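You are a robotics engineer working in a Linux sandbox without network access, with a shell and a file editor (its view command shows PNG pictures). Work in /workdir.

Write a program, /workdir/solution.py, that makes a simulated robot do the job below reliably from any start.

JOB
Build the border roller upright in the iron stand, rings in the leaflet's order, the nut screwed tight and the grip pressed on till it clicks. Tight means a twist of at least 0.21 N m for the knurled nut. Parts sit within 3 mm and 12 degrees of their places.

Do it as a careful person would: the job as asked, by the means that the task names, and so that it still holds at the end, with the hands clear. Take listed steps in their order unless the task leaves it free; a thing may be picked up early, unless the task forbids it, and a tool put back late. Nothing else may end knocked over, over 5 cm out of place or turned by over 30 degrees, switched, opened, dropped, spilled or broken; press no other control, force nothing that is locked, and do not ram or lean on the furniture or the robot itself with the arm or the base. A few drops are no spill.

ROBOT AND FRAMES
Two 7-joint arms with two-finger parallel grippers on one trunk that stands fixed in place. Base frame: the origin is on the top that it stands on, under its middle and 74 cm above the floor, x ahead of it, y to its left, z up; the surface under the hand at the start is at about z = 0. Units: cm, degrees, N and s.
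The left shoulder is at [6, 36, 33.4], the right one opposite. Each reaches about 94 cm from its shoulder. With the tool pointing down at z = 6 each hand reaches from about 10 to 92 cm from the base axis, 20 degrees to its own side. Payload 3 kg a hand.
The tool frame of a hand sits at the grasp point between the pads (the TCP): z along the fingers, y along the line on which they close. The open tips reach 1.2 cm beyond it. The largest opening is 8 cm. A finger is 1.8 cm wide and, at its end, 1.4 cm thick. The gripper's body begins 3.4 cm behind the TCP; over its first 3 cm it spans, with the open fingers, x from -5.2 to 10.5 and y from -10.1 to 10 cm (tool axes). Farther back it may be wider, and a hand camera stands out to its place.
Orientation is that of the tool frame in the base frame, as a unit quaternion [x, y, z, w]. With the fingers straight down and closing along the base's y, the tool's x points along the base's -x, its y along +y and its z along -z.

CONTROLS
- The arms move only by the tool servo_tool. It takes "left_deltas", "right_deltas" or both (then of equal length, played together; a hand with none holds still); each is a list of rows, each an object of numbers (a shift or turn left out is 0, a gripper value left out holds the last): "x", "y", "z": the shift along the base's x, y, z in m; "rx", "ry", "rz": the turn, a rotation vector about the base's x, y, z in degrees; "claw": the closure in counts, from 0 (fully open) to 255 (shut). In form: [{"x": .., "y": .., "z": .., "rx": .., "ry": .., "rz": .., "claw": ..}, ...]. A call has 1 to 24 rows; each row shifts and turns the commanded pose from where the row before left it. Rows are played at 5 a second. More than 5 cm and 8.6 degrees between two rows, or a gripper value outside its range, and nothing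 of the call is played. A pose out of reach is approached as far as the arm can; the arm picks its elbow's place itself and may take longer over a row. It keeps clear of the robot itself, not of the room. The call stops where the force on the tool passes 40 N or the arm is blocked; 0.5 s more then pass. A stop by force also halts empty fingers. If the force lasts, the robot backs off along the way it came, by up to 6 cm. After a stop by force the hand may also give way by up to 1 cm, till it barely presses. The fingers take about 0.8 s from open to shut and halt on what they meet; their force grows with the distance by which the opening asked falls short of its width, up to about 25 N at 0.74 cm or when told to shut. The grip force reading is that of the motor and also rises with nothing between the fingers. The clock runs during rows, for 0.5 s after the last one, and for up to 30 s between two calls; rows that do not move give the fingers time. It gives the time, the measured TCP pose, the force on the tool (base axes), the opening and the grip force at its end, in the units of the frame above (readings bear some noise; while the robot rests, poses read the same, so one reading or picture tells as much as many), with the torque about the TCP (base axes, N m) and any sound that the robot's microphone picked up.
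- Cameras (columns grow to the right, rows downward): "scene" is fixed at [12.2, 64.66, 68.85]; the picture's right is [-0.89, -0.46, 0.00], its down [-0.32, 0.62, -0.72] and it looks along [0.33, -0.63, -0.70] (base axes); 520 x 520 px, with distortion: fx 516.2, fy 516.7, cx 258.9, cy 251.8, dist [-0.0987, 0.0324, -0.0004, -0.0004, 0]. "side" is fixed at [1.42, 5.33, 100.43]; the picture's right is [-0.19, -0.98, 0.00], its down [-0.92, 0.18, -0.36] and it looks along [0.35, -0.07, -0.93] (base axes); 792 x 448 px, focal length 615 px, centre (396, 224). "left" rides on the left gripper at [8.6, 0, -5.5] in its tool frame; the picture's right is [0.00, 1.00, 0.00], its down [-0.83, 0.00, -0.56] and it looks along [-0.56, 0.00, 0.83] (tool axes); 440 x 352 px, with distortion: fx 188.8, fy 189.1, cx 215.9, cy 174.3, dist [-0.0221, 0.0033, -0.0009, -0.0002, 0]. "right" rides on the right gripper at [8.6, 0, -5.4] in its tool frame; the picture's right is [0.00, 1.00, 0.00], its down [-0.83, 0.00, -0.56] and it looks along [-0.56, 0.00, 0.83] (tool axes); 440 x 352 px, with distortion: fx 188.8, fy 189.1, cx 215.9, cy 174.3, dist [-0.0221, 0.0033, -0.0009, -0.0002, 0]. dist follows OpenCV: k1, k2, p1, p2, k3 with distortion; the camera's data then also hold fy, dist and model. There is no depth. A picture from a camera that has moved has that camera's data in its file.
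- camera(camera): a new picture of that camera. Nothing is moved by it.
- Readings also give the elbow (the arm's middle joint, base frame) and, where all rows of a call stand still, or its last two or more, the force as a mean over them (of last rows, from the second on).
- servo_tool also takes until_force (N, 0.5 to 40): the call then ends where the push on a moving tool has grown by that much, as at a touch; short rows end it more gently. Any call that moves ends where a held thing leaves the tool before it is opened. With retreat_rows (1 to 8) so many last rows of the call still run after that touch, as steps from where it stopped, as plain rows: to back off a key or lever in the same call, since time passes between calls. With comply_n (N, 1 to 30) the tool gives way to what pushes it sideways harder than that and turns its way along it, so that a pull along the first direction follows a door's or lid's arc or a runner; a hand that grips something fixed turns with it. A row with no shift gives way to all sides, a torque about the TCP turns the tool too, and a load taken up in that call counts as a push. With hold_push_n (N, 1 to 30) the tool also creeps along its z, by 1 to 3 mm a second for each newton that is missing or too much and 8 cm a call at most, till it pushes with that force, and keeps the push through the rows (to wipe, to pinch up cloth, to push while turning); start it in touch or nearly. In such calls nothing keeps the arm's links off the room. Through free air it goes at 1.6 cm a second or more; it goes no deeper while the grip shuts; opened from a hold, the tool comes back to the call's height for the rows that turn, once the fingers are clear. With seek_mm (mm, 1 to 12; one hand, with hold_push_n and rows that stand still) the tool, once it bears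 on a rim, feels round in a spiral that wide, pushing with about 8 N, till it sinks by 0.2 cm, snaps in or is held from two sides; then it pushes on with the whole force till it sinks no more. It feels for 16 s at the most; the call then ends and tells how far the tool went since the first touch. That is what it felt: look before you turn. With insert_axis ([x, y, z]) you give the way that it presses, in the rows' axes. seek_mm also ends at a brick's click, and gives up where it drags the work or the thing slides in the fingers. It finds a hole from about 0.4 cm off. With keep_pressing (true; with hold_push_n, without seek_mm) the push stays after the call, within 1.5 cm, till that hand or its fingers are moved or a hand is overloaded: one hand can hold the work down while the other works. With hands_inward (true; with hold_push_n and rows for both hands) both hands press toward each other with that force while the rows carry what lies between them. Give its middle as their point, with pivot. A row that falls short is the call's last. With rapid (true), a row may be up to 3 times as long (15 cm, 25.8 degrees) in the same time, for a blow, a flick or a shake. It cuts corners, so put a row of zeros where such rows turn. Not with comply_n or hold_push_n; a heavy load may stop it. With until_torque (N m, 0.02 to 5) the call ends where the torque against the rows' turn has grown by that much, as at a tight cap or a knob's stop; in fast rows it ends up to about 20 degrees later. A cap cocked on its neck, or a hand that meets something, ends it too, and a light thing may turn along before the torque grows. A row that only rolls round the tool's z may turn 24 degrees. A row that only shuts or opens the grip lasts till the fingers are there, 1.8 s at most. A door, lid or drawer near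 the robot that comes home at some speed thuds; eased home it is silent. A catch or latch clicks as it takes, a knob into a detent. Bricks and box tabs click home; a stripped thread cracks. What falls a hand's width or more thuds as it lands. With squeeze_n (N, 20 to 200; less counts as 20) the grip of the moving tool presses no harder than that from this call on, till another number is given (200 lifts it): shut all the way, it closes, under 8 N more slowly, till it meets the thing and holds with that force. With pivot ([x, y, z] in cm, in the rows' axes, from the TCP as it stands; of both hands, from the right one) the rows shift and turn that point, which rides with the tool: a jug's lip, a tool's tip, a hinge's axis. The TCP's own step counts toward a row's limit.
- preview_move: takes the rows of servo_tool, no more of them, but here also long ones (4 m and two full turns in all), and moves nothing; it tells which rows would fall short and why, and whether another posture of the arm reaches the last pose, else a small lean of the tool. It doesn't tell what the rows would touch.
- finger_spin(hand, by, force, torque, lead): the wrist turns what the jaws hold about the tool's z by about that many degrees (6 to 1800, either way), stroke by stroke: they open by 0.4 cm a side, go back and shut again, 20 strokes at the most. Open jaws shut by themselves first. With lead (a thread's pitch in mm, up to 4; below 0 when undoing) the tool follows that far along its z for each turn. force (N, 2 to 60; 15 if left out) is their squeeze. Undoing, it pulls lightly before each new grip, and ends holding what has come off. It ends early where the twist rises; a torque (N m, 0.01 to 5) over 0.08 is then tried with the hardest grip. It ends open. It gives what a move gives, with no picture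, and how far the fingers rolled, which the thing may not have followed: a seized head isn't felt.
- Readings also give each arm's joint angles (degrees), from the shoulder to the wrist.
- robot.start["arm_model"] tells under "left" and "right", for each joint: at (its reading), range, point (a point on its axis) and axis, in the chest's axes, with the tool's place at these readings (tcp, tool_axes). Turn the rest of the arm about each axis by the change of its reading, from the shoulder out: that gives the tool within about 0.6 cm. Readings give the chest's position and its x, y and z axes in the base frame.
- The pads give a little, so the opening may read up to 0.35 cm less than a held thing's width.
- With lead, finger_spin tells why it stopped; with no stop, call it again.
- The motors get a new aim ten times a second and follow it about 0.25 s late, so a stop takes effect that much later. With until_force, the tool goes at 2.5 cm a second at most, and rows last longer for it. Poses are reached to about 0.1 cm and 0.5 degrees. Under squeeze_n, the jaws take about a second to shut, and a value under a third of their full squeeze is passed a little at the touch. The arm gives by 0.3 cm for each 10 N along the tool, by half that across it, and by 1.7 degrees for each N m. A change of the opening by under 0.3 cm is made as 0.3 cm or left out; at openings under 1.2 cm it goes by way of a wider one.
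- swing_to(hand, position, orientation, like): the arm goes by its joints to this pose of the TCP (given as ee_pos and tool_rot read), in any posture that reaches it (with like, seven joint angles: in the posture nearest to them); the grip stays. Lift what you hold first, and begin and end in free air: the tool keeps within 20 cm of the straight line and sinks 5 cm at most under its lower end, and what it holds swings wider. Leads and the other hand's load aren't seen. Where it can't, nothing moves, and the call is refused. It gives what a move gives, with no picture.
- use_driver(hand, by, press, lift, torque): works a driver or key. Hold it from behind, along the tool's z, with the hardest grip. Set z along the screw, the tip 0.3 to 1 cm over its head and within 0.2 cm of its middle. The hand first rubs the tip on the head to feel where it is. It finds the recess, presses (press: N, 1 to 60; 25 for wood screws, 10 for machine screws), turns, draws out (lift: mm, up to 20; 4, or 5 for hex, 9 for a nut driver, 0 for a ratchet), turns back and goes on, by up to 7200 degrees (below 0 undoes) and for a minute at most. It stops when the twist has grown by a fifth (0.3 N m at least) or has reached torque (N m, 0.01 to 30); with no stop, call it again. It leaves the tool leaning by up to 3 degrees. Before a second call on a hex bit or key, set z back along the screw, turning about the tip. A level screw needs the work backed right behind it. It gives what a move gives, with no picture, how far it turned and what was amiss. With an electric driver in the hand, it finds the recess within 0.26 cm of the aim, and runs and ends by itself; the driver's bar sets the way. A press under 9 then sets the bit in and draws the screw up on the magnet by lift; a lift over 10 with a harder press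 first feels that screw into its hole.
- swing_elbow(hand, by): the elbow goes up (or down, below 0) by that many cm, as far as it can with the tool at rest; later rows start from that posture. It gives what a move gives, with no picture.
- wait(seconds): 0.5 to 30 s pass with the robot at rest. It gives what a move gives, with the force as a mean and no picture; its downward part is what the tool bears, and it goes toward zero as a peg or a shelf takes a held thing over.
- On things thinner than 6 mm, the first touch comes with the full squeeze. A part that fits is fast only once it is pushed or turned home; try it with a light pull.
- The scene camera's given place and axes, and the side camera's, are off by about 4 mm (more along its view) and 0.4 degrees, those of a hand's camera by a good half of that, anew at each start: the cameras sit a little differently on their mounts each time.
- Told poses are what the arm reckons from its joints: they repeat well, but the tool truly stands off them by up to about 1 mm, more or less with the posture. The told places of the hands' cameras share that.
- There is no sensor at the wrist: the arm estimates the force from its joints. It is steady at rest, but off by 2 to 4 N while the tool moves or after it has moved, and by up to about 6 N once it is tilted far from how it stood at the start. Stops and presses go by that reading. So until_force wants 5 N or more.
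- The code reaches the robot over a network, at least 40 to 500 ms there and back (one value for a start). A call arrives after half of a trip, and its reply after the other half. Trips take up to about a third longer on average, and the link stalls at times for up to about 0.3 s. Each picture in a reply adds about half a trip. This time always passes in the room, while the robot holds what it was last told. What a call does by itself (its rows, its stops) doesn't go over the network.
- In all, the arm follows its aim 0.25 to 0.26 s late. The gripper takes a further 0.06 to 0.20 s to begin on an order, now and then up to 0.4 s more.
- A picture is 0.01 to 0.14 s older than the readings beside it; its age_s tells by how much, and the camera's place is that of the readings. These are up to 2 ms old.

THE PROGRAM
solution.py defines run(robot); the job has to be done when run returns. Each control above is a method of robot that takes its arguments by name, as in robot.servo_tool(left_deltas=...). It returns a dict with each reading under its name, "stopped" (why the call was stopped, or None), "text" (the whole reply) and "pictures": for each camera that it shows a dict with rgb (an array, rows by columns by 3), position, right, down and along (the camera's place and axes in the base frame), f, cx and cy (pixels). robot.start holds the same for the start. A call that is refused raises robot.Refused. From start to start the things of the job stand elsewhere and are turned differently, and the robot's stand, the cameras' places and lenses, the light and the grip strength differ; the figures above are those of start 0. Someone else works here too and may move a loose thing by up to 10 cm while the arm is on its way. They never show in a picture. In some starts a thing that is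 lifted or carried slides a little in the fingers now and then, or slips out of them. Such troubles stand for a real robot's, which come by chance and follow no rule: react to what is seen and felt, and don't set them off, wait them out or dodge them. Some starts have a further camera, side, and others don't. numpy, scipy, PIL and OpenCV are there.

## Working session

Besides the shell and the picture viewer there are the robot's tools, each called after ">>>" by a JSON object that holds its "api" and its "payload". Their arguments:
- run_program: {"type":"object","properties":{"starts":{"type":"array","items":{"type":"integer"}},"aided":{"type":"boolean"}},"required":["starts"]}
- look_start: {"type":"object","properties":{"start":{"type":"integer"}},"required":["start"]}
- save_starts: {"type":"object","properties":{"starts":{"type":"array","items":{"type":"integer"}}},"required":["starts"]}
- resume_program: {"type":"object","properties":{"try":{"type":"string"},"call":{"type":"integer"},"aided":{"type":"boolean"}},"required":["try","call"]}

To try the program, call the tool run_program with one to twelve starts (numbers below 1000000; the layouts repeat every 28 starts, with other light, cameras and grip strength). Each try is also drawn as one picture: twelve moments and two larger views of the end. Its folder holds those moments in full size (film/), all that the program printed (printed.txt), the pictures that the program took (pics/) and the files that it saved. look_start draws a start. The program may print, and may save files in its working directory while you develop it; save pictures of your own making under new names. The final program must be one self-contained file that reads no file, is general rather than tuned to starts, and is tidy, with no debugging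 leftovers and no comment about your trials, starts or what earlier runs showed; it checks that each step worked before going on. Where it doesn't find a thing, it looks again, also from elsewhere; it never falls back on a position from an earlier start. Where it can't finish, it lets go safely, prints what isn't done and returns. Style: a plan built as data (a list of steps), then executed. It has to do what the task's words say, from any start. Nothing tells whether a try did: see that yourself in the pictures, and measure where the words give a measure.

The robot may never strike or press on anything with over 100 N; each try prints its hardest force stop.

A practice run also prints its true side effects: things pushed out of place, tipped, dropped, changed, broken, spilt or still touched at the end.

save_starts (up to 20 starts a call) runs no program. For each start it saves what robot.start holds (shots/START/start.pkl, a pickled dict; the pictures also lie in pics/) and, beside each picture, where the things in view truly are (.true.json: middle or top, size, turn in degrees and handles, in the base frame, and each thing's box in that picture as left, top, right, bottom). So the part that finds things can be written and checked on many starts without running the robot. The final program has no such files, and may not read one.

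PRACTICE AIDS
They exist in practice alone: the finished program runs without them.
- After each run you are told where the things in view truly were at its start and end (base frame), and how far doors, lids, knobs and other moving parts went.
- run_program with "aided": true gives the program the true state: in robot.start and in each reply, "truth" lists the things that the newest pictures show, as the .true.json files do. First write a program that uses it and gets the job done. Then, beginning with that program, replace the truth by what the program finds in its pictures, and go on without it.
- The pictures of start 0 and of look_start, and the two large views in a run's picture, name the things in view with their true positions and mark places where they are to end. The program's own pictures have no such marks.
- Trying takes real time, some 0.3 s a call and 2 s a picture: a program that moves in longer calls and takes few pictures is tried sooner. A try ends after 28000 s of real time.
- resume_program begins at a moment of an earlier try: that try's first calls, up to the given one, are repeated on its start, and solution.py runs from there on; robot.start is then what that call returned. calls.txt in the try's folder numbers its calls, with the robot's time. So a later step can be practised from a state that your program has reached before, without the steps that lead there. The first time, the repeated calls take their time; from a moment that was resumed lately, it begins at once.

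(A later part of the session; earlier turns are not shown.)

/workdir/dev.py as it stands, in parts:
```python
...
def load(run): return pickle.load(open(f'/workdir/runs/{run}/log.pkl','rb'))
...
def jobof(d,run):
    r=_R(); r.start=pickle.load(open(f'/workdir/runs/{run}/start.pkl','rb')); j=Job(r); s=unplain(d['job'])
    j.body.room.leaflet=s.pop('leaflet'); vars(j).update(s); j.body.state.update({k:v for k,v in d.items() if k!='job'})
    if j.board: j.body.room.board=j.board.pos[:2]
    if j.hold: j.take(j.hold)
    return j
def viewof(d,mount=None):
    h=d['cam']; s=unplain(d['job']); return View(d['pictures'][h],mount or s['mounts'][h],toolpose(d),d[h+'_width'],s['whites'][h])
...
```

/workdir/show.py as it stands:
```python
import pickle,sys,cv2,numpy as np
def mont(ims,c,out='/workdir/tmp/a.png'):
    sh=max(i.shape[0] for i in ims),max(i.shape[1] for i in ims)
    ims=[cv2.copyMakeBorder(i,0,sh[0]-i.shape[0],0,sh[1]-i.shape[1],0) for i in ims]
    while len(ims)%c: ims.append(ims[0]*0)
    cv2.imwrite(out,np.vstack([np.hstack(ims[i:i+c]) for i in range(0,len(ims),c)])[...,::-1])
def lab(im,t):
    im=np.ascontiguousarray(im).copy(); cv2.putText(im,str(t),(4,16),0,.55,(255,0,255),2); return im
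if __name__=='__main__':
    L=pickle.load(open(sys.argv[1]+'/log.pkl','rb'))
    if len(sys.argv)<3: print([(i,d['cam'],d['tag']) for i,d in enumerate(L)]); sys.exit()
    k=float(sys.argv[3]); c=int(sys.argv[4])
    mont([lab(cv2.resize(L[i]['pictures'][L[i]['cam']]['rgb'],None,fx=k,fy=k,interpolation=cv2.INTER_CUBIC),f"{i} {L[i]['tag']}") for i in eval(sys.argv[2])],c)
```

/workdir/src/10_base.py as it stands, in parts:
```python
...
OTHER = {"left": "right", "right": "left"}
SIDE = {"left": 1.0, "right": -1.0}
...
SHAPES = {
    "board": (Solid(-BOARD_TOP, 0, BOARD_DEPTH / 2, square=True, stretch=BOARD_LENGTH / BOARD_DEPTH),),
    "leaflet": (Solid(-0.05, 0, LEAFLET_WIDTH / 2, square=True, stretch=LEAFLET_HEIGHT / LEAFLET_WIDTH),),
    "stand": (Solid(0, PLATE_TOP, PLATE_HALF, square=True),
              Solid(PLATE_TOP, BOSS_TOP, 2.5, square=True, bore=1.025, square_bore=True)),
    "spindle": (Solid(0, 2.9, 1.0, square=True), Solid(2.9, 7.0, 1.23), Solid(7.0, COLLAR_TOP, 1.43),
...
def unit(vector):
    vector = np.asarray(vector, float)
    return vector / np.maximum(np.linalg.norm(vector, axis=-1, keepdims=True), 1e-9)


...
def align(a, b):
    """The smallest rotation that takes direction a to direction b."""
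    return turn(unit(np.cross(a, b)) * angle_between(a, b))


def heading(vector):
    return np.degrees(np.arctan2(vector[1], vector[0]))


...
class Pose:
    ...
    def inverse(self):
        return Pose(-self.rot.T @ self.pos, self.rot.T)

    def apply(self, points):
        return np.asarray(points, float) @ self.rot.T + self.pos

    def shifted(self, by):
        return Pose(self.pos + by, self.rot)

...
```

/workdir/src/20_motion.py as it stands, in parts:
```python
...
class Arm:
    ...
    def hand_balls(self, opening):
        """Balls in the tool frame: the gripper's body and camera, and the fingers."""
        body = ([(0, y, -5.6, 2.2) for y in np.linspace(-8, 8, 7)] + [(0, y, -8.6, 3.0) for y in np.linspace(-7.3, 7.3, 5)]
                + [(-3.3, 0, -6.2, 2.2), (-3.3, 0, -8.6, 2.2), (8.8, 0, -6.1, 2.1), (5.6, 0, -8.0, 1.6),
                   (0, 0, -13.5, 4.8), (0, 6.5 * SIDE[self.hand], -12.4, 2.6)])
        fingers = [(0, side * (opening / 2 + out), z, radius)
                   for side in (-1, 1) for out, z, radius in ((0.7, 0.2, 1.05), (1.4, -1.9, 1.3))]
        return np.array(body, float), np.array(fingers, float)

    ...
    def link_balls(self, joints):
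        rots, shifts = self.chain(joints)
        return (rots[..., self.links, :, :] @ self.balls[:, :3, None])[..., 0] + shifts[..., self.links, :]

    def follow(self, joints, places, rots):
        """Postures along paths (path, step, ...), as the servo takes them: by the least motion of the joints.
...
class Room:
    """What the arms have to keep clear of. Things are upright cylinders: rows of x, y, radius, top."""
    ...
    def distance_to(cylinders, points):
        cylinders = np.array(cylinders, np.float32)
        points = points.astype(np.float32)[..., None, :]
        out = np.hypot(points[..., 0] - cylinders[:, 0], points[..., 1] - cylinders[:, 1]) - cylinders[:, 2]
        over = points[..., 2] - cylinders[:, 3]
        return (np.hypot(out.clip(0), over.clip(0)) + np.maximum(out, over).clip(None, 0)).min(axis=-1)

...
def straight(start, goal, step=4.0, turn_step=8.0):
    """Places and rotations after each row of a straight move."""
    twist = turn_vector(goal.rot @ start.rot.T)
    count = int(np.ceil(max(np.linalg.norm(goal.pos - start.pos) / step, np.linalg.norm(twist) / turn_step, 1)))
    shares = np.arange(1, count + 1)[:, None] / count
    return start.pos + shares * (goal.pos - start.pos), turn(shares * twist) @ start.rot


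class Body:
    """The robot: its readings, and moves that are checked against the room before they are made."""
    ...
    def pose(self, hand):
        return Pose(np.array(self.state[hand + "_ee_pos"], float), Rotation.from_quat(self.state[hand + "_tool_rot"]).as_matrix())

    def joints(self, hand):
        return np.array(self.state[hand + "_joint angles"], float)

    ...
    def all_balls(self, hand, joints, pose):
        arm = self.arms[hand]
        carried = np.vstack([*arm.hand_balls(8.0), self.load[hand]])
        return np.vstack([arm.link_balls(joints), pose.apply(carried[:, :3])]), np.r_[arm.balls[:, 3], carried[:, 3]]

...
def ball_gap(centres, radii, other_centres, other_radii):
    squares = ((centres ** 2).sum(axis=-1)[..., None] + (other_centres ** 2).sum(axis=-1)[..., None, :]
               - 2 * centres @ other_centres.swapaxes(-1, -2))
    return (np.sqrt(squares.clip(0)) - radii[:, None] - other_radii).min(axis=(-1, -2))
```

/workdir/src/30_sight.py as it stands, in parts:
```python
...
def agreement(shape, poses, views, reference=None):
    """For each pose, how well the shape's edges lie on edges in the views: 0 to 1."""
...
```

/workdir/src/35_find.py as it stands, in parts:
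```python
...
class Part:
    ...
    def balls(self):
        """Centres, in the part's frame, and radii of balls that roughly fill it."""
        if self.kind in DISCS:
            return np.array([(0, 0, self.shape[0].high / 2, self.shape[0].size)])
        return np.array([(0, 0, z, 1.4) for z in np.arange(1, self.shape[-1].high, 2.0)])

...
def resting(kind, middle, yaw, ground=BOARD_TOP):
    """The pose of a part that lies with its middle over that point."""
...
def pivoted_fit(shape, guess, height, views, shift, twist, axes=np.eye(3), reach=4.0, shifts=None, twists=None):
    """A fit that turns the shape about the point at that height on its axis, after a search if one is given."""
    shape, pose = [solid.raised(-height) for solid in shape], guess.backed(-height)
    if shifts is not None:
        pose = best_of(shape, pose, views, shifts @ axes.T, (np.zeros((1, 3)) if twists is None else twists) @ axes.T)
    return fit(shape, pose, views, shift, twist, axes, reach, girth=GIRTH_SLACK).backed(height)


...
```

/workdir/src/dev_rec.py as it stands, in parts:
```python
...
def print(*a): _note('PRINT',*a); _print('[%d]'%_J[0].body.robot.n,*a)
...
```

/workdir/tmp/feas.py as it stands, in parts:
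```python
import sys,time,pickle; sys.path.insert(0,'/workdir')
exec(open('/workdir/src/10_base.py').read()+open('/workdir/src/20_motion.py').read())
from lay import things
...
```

View /workdir/tmp/a.png

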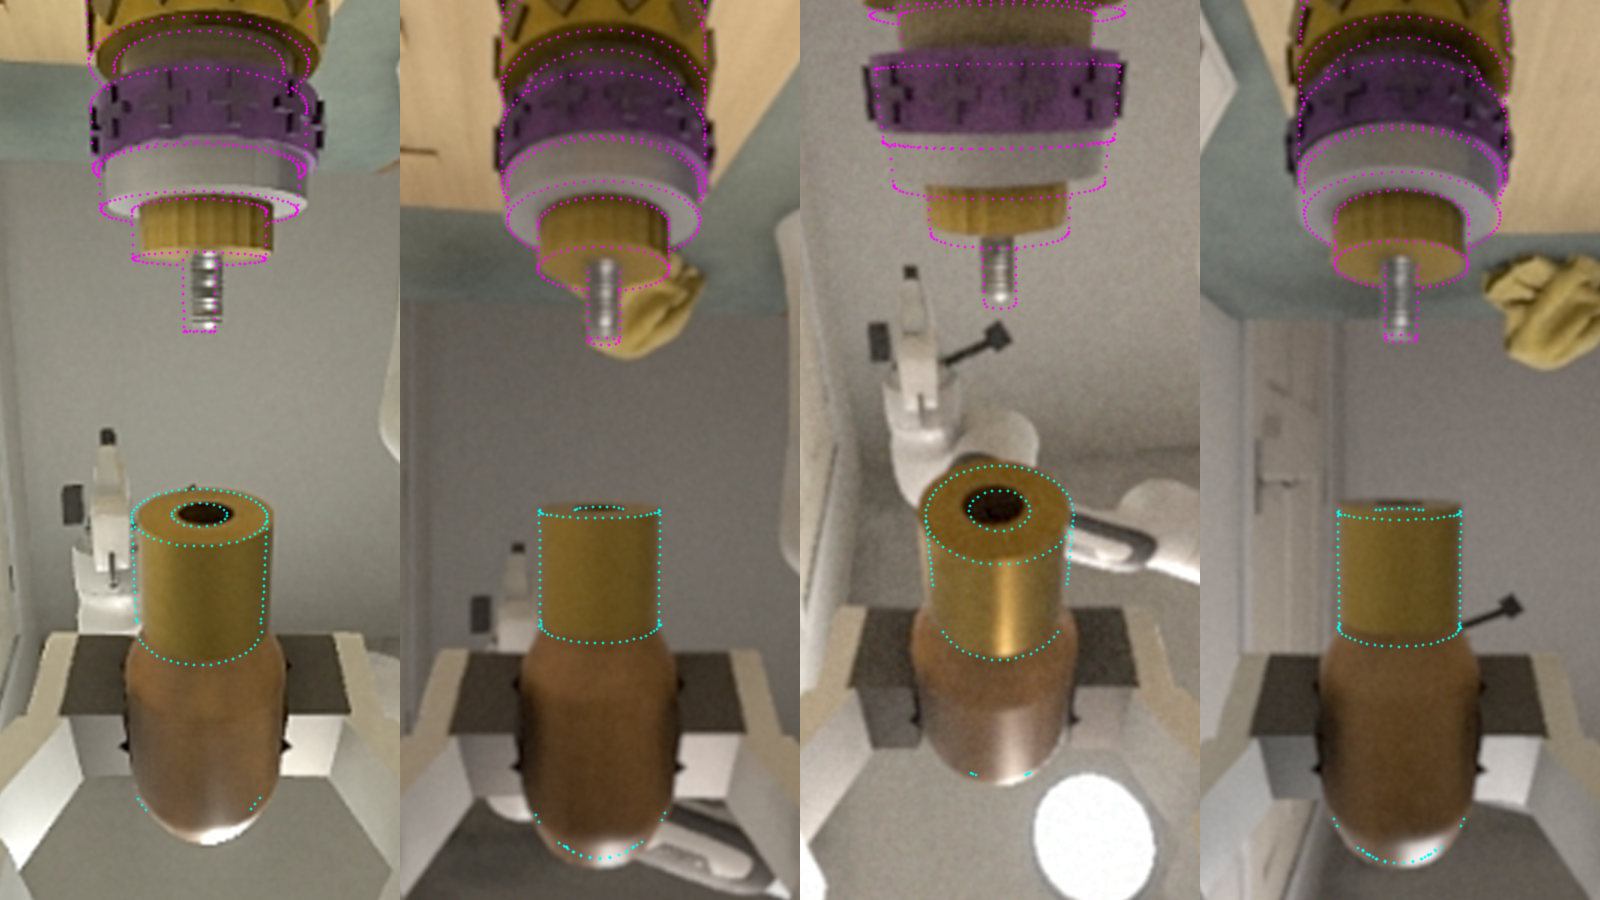

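```bash
cd /workdir && cat > t_a.py <<'E'
from dev import *
cases=[]
for run in ('021_start0','022_start59','022_start61','022_start77'):
    L=load(run); ds=[d for d in L if 'mount_grip' in d['tag'] and d['tag'].endswith('put_on_stud')]
    j=jobof(ds[0],run)
    ih=j.hold.in_hand; part=j.hold.part.pose; tool=part@ih.inverse()
    mid=part.apply(2.8*Z); flat=resting('grip',mid,heading(part.axis)); flat=Pose(flat.pos,align(part.axis,flat.axis)@part.rot)
    ih2=tool.inverse()@flat; ih2=Pose(ih2.pos,align(ih2.axis,unit(ih2.axis*[1,0,1]))@ih2.rot); ih2=ih2.shifted(-Y*ih2.pos[1])
    for d in ds[:2]: cases.append((run,viewof(d),ih2))
def diff(p,ih): e=ih.inverse()@p; return 'open end across %.2f lat %.2f along %.2f swing %.1f'%((p.pos-ih.pos)@np.cross(Y,ih.axis),p.pos[1],e.pos[2],np.degrees(np.cross(ih.axis,p.axis)[1]))
for name,shape in (('all',SHAPES['grip']),('ferrule',SHAPES['grip'][:3])):
  for girth in (0.015,0.003):
    GIRTH_SLACK=girth; print(name,girth)
    for run,v,ih in cases:
        g=v.tool@ih; out=[]
        for sh,tw in (((.04,.04,.04),(.5,.5,.5)),((0.15, 0.04, 0.12), (0.7, 3, 0.7))):
            p=pivoted_fit(shape,g,3.7,[v],sh,tw,v.tool.rot); out.append(diff(v.tool.inverse()@p,ih)+' sc %.2f'%agreement(shape,[p],[v])[0])
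        print(run[-7:],'%.2f'%agreement(shape,[g],[v])[0],*out,sep=' | ')
E
python3 t_a.py
```

```text
all 0.015
_start0 | 0.57 | open end across 0.03 lat 0.10 along -0.01 swing -0.1 sc 0.78 | open end across 0.07 lat 0.11 along 0.01 swing -0.3 sc 0.78
_start0 | 0.52 | open end across 0.03 lat 0.10 along -0.02 swing -0.1 sc 0.76 | open end across 0.05 lat 0.10 along -0.01 swing -0.2 sc 0.76
start59 | 0.49 | open end across 0.03 lat -0.00 along -0.05 swing -0.1 sc 0.57 | open end across 0.11 lat 0.00 along -0.00 swing -4.5 sc 0.66
start59 | 0.48 | open end across -0.03 lat -0.01 along 0.06 swing -0.5 sc 0.55 | open end across 0.10 lat -0.01 along -0.02 swing -3.7 sc 0.65
start61 | 0.52 | open end across 0.04 lat -0.09 along -0.06 swing -0.2 sc 0.74 | open end across -0.02 lat -0.09 along -0.11 swing -0.5 sc 0.75
start61 | 0.71 | open end across 0.02 lat -0.04 along -0.04 swing -0.3 sc 0.75 | open end across -0.02 lat -0.04 along -0.08 swing -0.7 sc 0.76
start77 | 0.43 | open end across -0.02 lat 0.02 along 0.06 swing -0.4 sc 0.53 | open end across 0.30 lat 0.03 along -0.03 swing -6.3 sc 0.70
start77 | 0.50 | open end across -0.01 lat 0.05 along 0.04 swing -0.3 sc 0.54 | open end across 0.27 lat 0.06 along -0.06 swing -5.7 sc 0.72
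all 0.003
_start0 | 0.57 | open end across 0.03 lat 0.10 along -0.01 swing -0.1 sc 0.78 | open end across 0.07 lat 0.11 along 0.01 swing -0.3 sc 0.78
_start0 | 0.52 | open end across 0.03 lat 0.10 along -0.02 swing -0.1 sc 0.76 | open end across 0.05 lat 0.10 along -0.01 swing -0.2 sc 0.76
start59 | 0.49 | open end across 0.03 lat -0.00 along -0.05 swing -0.1 sc 0.57 | open end across 0.11 lat 0.00 along -0.00 swing -4.5 sc 0.66
start59 | 0.48 | open end across -0.03 lat -0.01 along 0.06 swing -0.5 sc 0.55 | open end across 0.10 lat -0.01 along -0.02 swing -3.7 sc 0.65
start61 | 0.52 | open end across 0.04 lat -0.09 along -0.06 swing -0.2 sc 0.74 | open end across -0.02 lat -0.09 along -0.11 swing -0.5 sc 0.75
start61 | 0.71 | open end across 0.02 lat -0.04 along -0.04 swing -0.3 sc 0.75 | open end across -0.02 lat -0.04 along -0.08 swing -0.7 sc 0.76
start77 | 0.43 | open end across -0.02 lat 0.02 along 0.06 swing -0.4 sc 0.53 | open end across 0.30 lat 0.03 along -0.03 swing -6.3 sc 0.70
start77 | 0.50 | open end across -0.01 lat 0.05 along 0.04 swing -0.3 sc 0.54 | open end across 0.27 lat 0.06 along -0.06 swing -5.7 sc 0.72
ferrule 0.015
_start0 | 0.59 | open end across 0.03 lat 0.11 along -0.01 swing -0.1 sc 0.78 | open end across 0.09 lat 0.11 along 0.02 swing -0.0 sc 0.79
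_start0 | 0.53 | open end across 0.03 lat 0.10 along -0.02 swing -0.1 sc 0.77 | open end across 0.06 lat 0.10 along -0.01 swing 0.1 sc 0.77
start59 | 0.57 | open end across 0.03 lat -0.00 along -0.05 swing -0.2 sc 0.65 | open end across 0.05 lat -0.00 along -0.05 swing -0.8 sc 0.66
start59 | 0.56 | open end across 0.03 lat -0.01 along -0.05 swing -0.2 sc 0.65 | open end across 0.07 lat -0.01 along -0.05 swing -0.8 sc 0.64
start61 | 0.53 | open end across 0.04 lat -0.09 along -0.06 swing -0.2 sc 0.76 | open end across -0.01 lat -0.09 along -0.10 swing 0.1 sc 0.76
start61 | 0.72 | open end across 0.02 lat -0.04 along -0.04 swing -0.2 sc 0.77 | open end across -0.02 lat -0.04 along -0.08 swing -0.1 sc 0.76
start77 | 0.43 | open end across 0.06 lat 0.03 along -0.14 swing -0.3 sc 0.65 | open end across 0.29 lat 0.03 along -0.06 swing -4.3 sc 0.64
start77 | 0.45 | open end across 0.06 lat 0.05 along -0.15 swing -0.4 sc 0.66 | open end across 0.31 lat 0.06 along -0.06 swing -4.6 sc 0.67
ferrule 0.003
_start0 | 0.59 | open end across 0.03 lat 0.11 along -0.01 swing -0.1 sc 0.78 | open end across 0.09 lat 0.11 along 0.02 swing -0.0 sc 0.79
_start0 | 0.53 | open end across 0.03 lat 0.10 along -0.02 swing -0.1 sc 0.77 | open end across 0.06 lat 0.10 along -0.01 swing 0.1 sc 0.77
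start59 | 0.57 | open end across 0.03 lat -0.00 along -0.05 swing -0.2 sc 0.65 | open end across 0.05 lat -0.00 along -0.05 swing -0.8 sc 0.66
start59 | 0.56 | open end across 0.03 lat -0.01 along -0.05 swing -0.2 sc 0.65 | open end across 0.07 lat -0.01 along -0.05 swing -0.8 sc 0.64
start61 | 0.53 | open end across 0.04 lat -0.09 along -0.06 swing -0.2 sc 0.76 | open end across -0.01 lat -0.09 along -0.10 swing 0.1 sc 0.76
start61 | 0.72 | open end across 0.02 lat -0.04 along -0.04 swing -0.2 sc 0.77 | open end across -0.02 lat -0.04 along -0.08 swing -0.1 sc 0.76
start77 | 0.43 | open end across 0.06 lat 0.03 along -0.14 swing -0.3 sc 0.65 | open end across 0.29 lat 0.03 along -0.06 swing -4.3 sc 0.64
start77 | 0.45 | open end across 0.06 lat 0.05 along -0.15 swing -0.4 sc 0.66 | open end across 0.31 lat 0.06 along -0.06 swing -4.6 sc 0.67
```

```bash
cd /workdir && python3 - <<'E'
s=open('src/20_motion.py').read()
old=s[s.index("        body = ([(0, y, -5.6, 2.2)"):s.index("        fingers = [(0, side")]
new='''        body = ([(0, y, -5.6, 2.2) for y in np.linspace(-8, 8, 7)] + [(0, y, -8.6, 3.0) for y in np.linspace(-7.3, 7.3, 5)]
                + [(x, side * 1.3, z, radius) for side in (-1, 1) for x, z, radius in ((-4.7, -4.9, 0.55), (-4.2, -8.8, 1.0), (9.6, -6.1, 0.9))]
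                + [(-3.0, 0, -6.6, 2.2), (8.2, 0, -6.6, 2.0), (5.6, 0, -8.0, 1.6), (0, 0, -13.5, 4.8), (0, 6.5 * SIDE[self.hand], -12.4, 2.6)])
'''
s=s.replace(old,new); open('src/20_motion.py','w').write(s)
E
cat > t_a.py <<'E'
from dev import *
import re
O=pickle.load(open('runs/024_start83/prev.pkl','rb')); r=_R=type('R',(),{})(); r.start=pickle.load(open('runs/024_start83/start.pkl','rb')); b=Body(r); T={}
for tag,h,txt,goals,st in O:
    m=re.search(r'\(row (\d+): ([^;]*); short by ([\d.]+) cm and ([\d.]+)',txt); b.state.update(st); arm=b.arms[h]
    G=[Pose(*g) for g in goals]; n=int(m[1]) if m else len(G); G=G[:n]
    if m and n>2: G[-1]=G[-1].shifted(unit(G[-2].pos-G[-1].pos)*float(m[3]))
    legs=[straight(a,c) for a,c in zip([b.pose(h)]+G,G)]; P,R=(np.vstack(x) for x in zip(*legs))
    q,miss=arm.follow(b.joints(h),P[None],R[None]); q=q[0]; body,fing=arm.hand_balls(5.2); car=np.vstack([body,fing])
    sel=slice(-1,None) if m and n>2 else slice(None)
    links=arm.link_balls(q[sel]); mv=arm.links>=3; hand=P[sel,None]+car[:,:3]@R[sel].swapaxes(-1,-2)
    cols=[(*a.shoulder[:2],7.4,14) for a in b.arms.values()]
    cen=np.concatenate([links[:,mv],hand],1); rad=np.r_[arm.balls[mv,3],car[:,3]]
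    g1=(Room.distance_to(cols,cen)-rad).min(); g2=ball_gap(cen,rad,*b.all_balls(OTHER[h],b.joints(OTHER[h]),b.pose(OTHER[h]))).min()
    outer=np.r_[arm.links[mv]>=5,np.ones(len(car),bool)]; inner=arm.links<=1
    g3=ball_gap(cen[:,outer],rad[outer],links[:,inner],arm.balls[inner,3]).min()
    outer=np.r_[arm.links[mv]>=4,np.ones(len(car),bool)]
    g4=ball_gap(cen[:,outer],rad[outer],links[:,inner],arm.balls[inner,3]).min()
    g=[g1,g2,g3,g4+.01]; T.setdefault((tag[0],h,tag[1],tag[2]),[]).append('%s%4.1f%s%s'%('=' if m and n>2 else '<' if m else '>',min(g),'cois'[int(np.argmin(g))],'!' if miss.max()>.5 else ' '))
for k,v in T.items(): print(k,'\t',' '.join(v))
E
python3 t_a.py
```

```text
('column', 'right', -80, -24) 	 = 3.7c  = 3.1c  = 3.0c! = 3.0c  = 3.1c  = 3.0c  = 3.3c 
('column', 'right', -80, -18) 	 = 3.5c  = 3.0c  = 3.0c  = 3.1c  = 3.1c  = 3.0c  = 3.2c 
('column', 'right', -80, 0) 	 = 1.0o  = 0.2o  = 0.2o  = 0.2o  = 0.2o  = 0.3o  = 1.9o 
('column', 'right', -80, 18) 	 <10.9c! <11.4o! < 4.4c! = 3.1c! = 2.9c! = 2.5c  = 1.9c 
('column', 'right', -80, 35) 	 <11.7o! < 7.3c! = 2.5c! = 2.7c! = 2.5c! = 2.4c  = 2.1c 
('column', 'right', -80, 45) 	 <12.2o! <12.3o! < 9.0c! = 2.9c! = 2.8c! = 2.6c  = 2.4c 
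('column', 'right', -80, 55) 	 <13.1o! <13.4o! <10.8c! = 3.0c! = 2.9c  = 2.3c  = 1.9c 
('column', 'right', -80, 62) 	 <13.5c! <14.3o! <14.7o! <11.6c  = 1.7c  = 1.2c  = 1.5c 
('column', 'right', -58, -24) 	 = 3.0c  = 3.1c  = 3.1c  = 3.1c  = 3.1c  = 3.1c  = 3.2c 
('column', 'right', -58, -18) 	 = 2.9c  = 3.2c  = 3.1c  = 3.1c  = 3.1c  = 3.1c  = 3.1c 
('column', 'right', -58, 0) 	 = 1.3o  = 0.6o  = 0.7o  = 0.5o  = 0.7o  = 0.6o  = 2.2o 
('column', 'right', -58, 18) 	 < 5.2o! = 2.8c! = 3.1c! = 3.2c! = 3.0c  = 2.7c  = 2.1c 
('column', 'right', -58, 35) 	 = 2.3c! = 2.5c! = 2.8c  = 2.8c  = 2.8c  = 2.5c  = 2.3c 
('column', 'right', -58, 45) 	 < 9.1c! = 2.7c! = 2.9c! = 3.0c  = 2.9c  = 2.7c  = 2.5c 
('column', 'right', -58, 55) 	 < 9.2c! = 2.3c! = 2.9c! = 3.1c  = 3.0c  = 2.3c  = 1.8c 
('column', 'right', -58, 62) 	 <15.0c! = 4.8c! = 1.7c  = 2.4c  = 1.7c  = 1.3c  = 1.5c 
('column', 'right', -35, -24) 	 = 3.3c  = 3.2c  = 3.2c  = 3.2c  = 3.2c  = 3.2c  = 3.1c 
('column', 'right', -35, -18) 	 = 3.3c  = 3.3c  = 3.2c  = 3.3c  = 3.2c  = 3.2c  = 2.9c 
('column', 'right', -35, 0) 	 = 2.4c  = 2.3o  = 2.5o  = 2.3o  = 2.5o  = 2.3o  = 3.2c 
('column', 'right', -35, 18) 	 = 1.1o! = 2.7c! = 3.0c  = 3.2c  = 3.1c  = 2.9c  = 2.4c 
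('column', 'right', -35, 35) 	 = 2.3c  = 2.6c  = 2.8c  = 2.9c  = 2.8c  = 2.6c  = 2.4c 
('column', 'right', -35, 45) 	 = 2.6c! = 2.8c  = 2.9c  = 3.1c  = 2.9c  = 2.8c  = 2.7c 
('column', 'right', -35, 55) 	 = 1.8c! = 2.4c  = 3.1c  = 3.2c  = 3.0c  = 2.4c  = 1.8c 
('column', 'right', -35, 62) 	 = 1.6c! = 1.4c! = 1.9c  = 2.5c  = 1.9c  = 1.3c  = 1.5c 
('centre', 'right', 0, -18) 	 >11.9i  >13.1s  >12.7s  >12.5s  <15.6s!
('centre', 'right', 0, 0) 	 = 9.7s  = 9.7s  = 9.7s  = 9.8s  <13.5s!
('centre', 'right', 0, 18) 	 >12.0i  =13.7s  =13.3s  =13.1s  =12.9s 
('centre', 'right', 0, 35) 	 >13.1i! >13.6i  >15.3s  >15.3s  >14.3o 
('centre', 'right', 0, 55) 	 >15.0c  >16.8i  >17.1s  >16.9c  >13.9o 
('centre', 'right', 34, -18) 	 >11.9c  >10.2c  < 6.7o! < 6.3o! < 6.7o!
('centre', 'right', 34, 0) 	 =11.6s  =11.7s  <10.5o! <10.6o! <11.3o!
('centre', 'right', 34, 18) 	 >11.9c  =12.3c  =10.7o  = 8.7o  = 8.4o 
('centre', 'right', 34, 35) 	 >12.8c  >10.5c  > 8.9c  > 7.4o  > 4.9o 
('centre', 'right', 34, 55) 	 >13.7c  >10.9c  > 8.8c  > 6.9o  = 2.3c 
('centre', 'right', 60, -18) 	 < 2.3c  <-1.3o! <-0.8o! <-2.3o! <-4.4o!
('centre', 'right', 60, 0) 	 < 1.0o  < 1.9o! < 2.0o! < 2.0o! < 1.8o!
('centre', 'right', 60, 18) 	 < 2.3c  < 1.5c  < 0.2o  <-2.4o  <-4.8o 
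('centre', 'right', 60, 35) 	 < 2.9c  < 1.2c  <-1.4o  <-4.2o  <-4.2o 
('centre', 'right', 60, 55) 	 < 2.5c  < 1.2c  <-0.8c  <-5.5o  <-8.1o 
('centre', 'left', 0, -18) 	 <14.4s! >14.2s  >14.6s  >14.3i  >13.8i 
('centre', 'left', 0, 0) 	 <13.0i! = 9.9s  = 9.9s  = 9.8s  = 9.8s 
('centre', 'left', 0, 18) 	 >13.0s  =13.2s  =13.5s  =13.9i  >12.2i 
('centre', 'left', 0, 35) 	 >14.3o  >15.4s  >15.3s  >14.5i  >15.1s 
('centre', 'left', 0, 55) 	 >13.6o  >15.5s  >15.5s  >15.3s  >15.0c 
('centre', 'left', 34, -18) 	 =14.4c  >10.2c  > 9.3c  > 9.6c! >10.0i!
('centre', 'left', 34, 0) 	 = 8.0i! = 8.0i! = 7.8s! = 7.4s! = 6.4s!
('centre', 'left', 34, 18) 	 > 9.2i  =11.0i  =12.0c  =13.3c  > 7.4i!
('centre', 'left', 34, 35) 	 >12.8c  >10.5c  > 8.9c  > 8.1c  > 6.1i!
('centre', 'left', 34, 55) 	 >13.7c  >10.9c  > 8.8c  > 6.9c  = 2.2c!
('centre', 'left', 60, -18) 	 < 2.3c! < 1.5c! < 2.3c! < 3.0c! < 0.3c!
('centre', 'left', 60, 0) 	 < 1.9c! < 2.1c! < 3.6c! < 3.9c! < 2.1c!
('centre', 'left', 60, 18) 	 < 2.3c! < 1.5c! < 2.3c! < 3.4i! < 3.5i!
('centre', 'left', 60, 35) 	 < 2.9c! < 1.2c! < 1.0i! < 0.7i! < 0.6i!
('centre', 'left', 60, 55) 	 < 2.5c  < 1.2c! <-0.8c! <-1.7i! <-1.8i!
```

```bash
cd /workdir && cat > t_a.py <<'E'
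from dev import *
ims=[]
for run in ('022_start59','022_start61','022_start73','022_start77','022_start58','022_start83'):
    L=load(run); ds=[d for d in L if d['tag'].startswith('find_workplace')]
    for d in ds:
        if abs(d[d['cam']+'_ee_pos'][1])>28: ims.append(lab(d['pictures'][d['cam']]['rgb'],run[-2:]+d['cam']))
mont([cv2.resize(i,(400,320)) for i in ims[:12]],4)
E
python3 t_a.py
```

```text
(no output)
```

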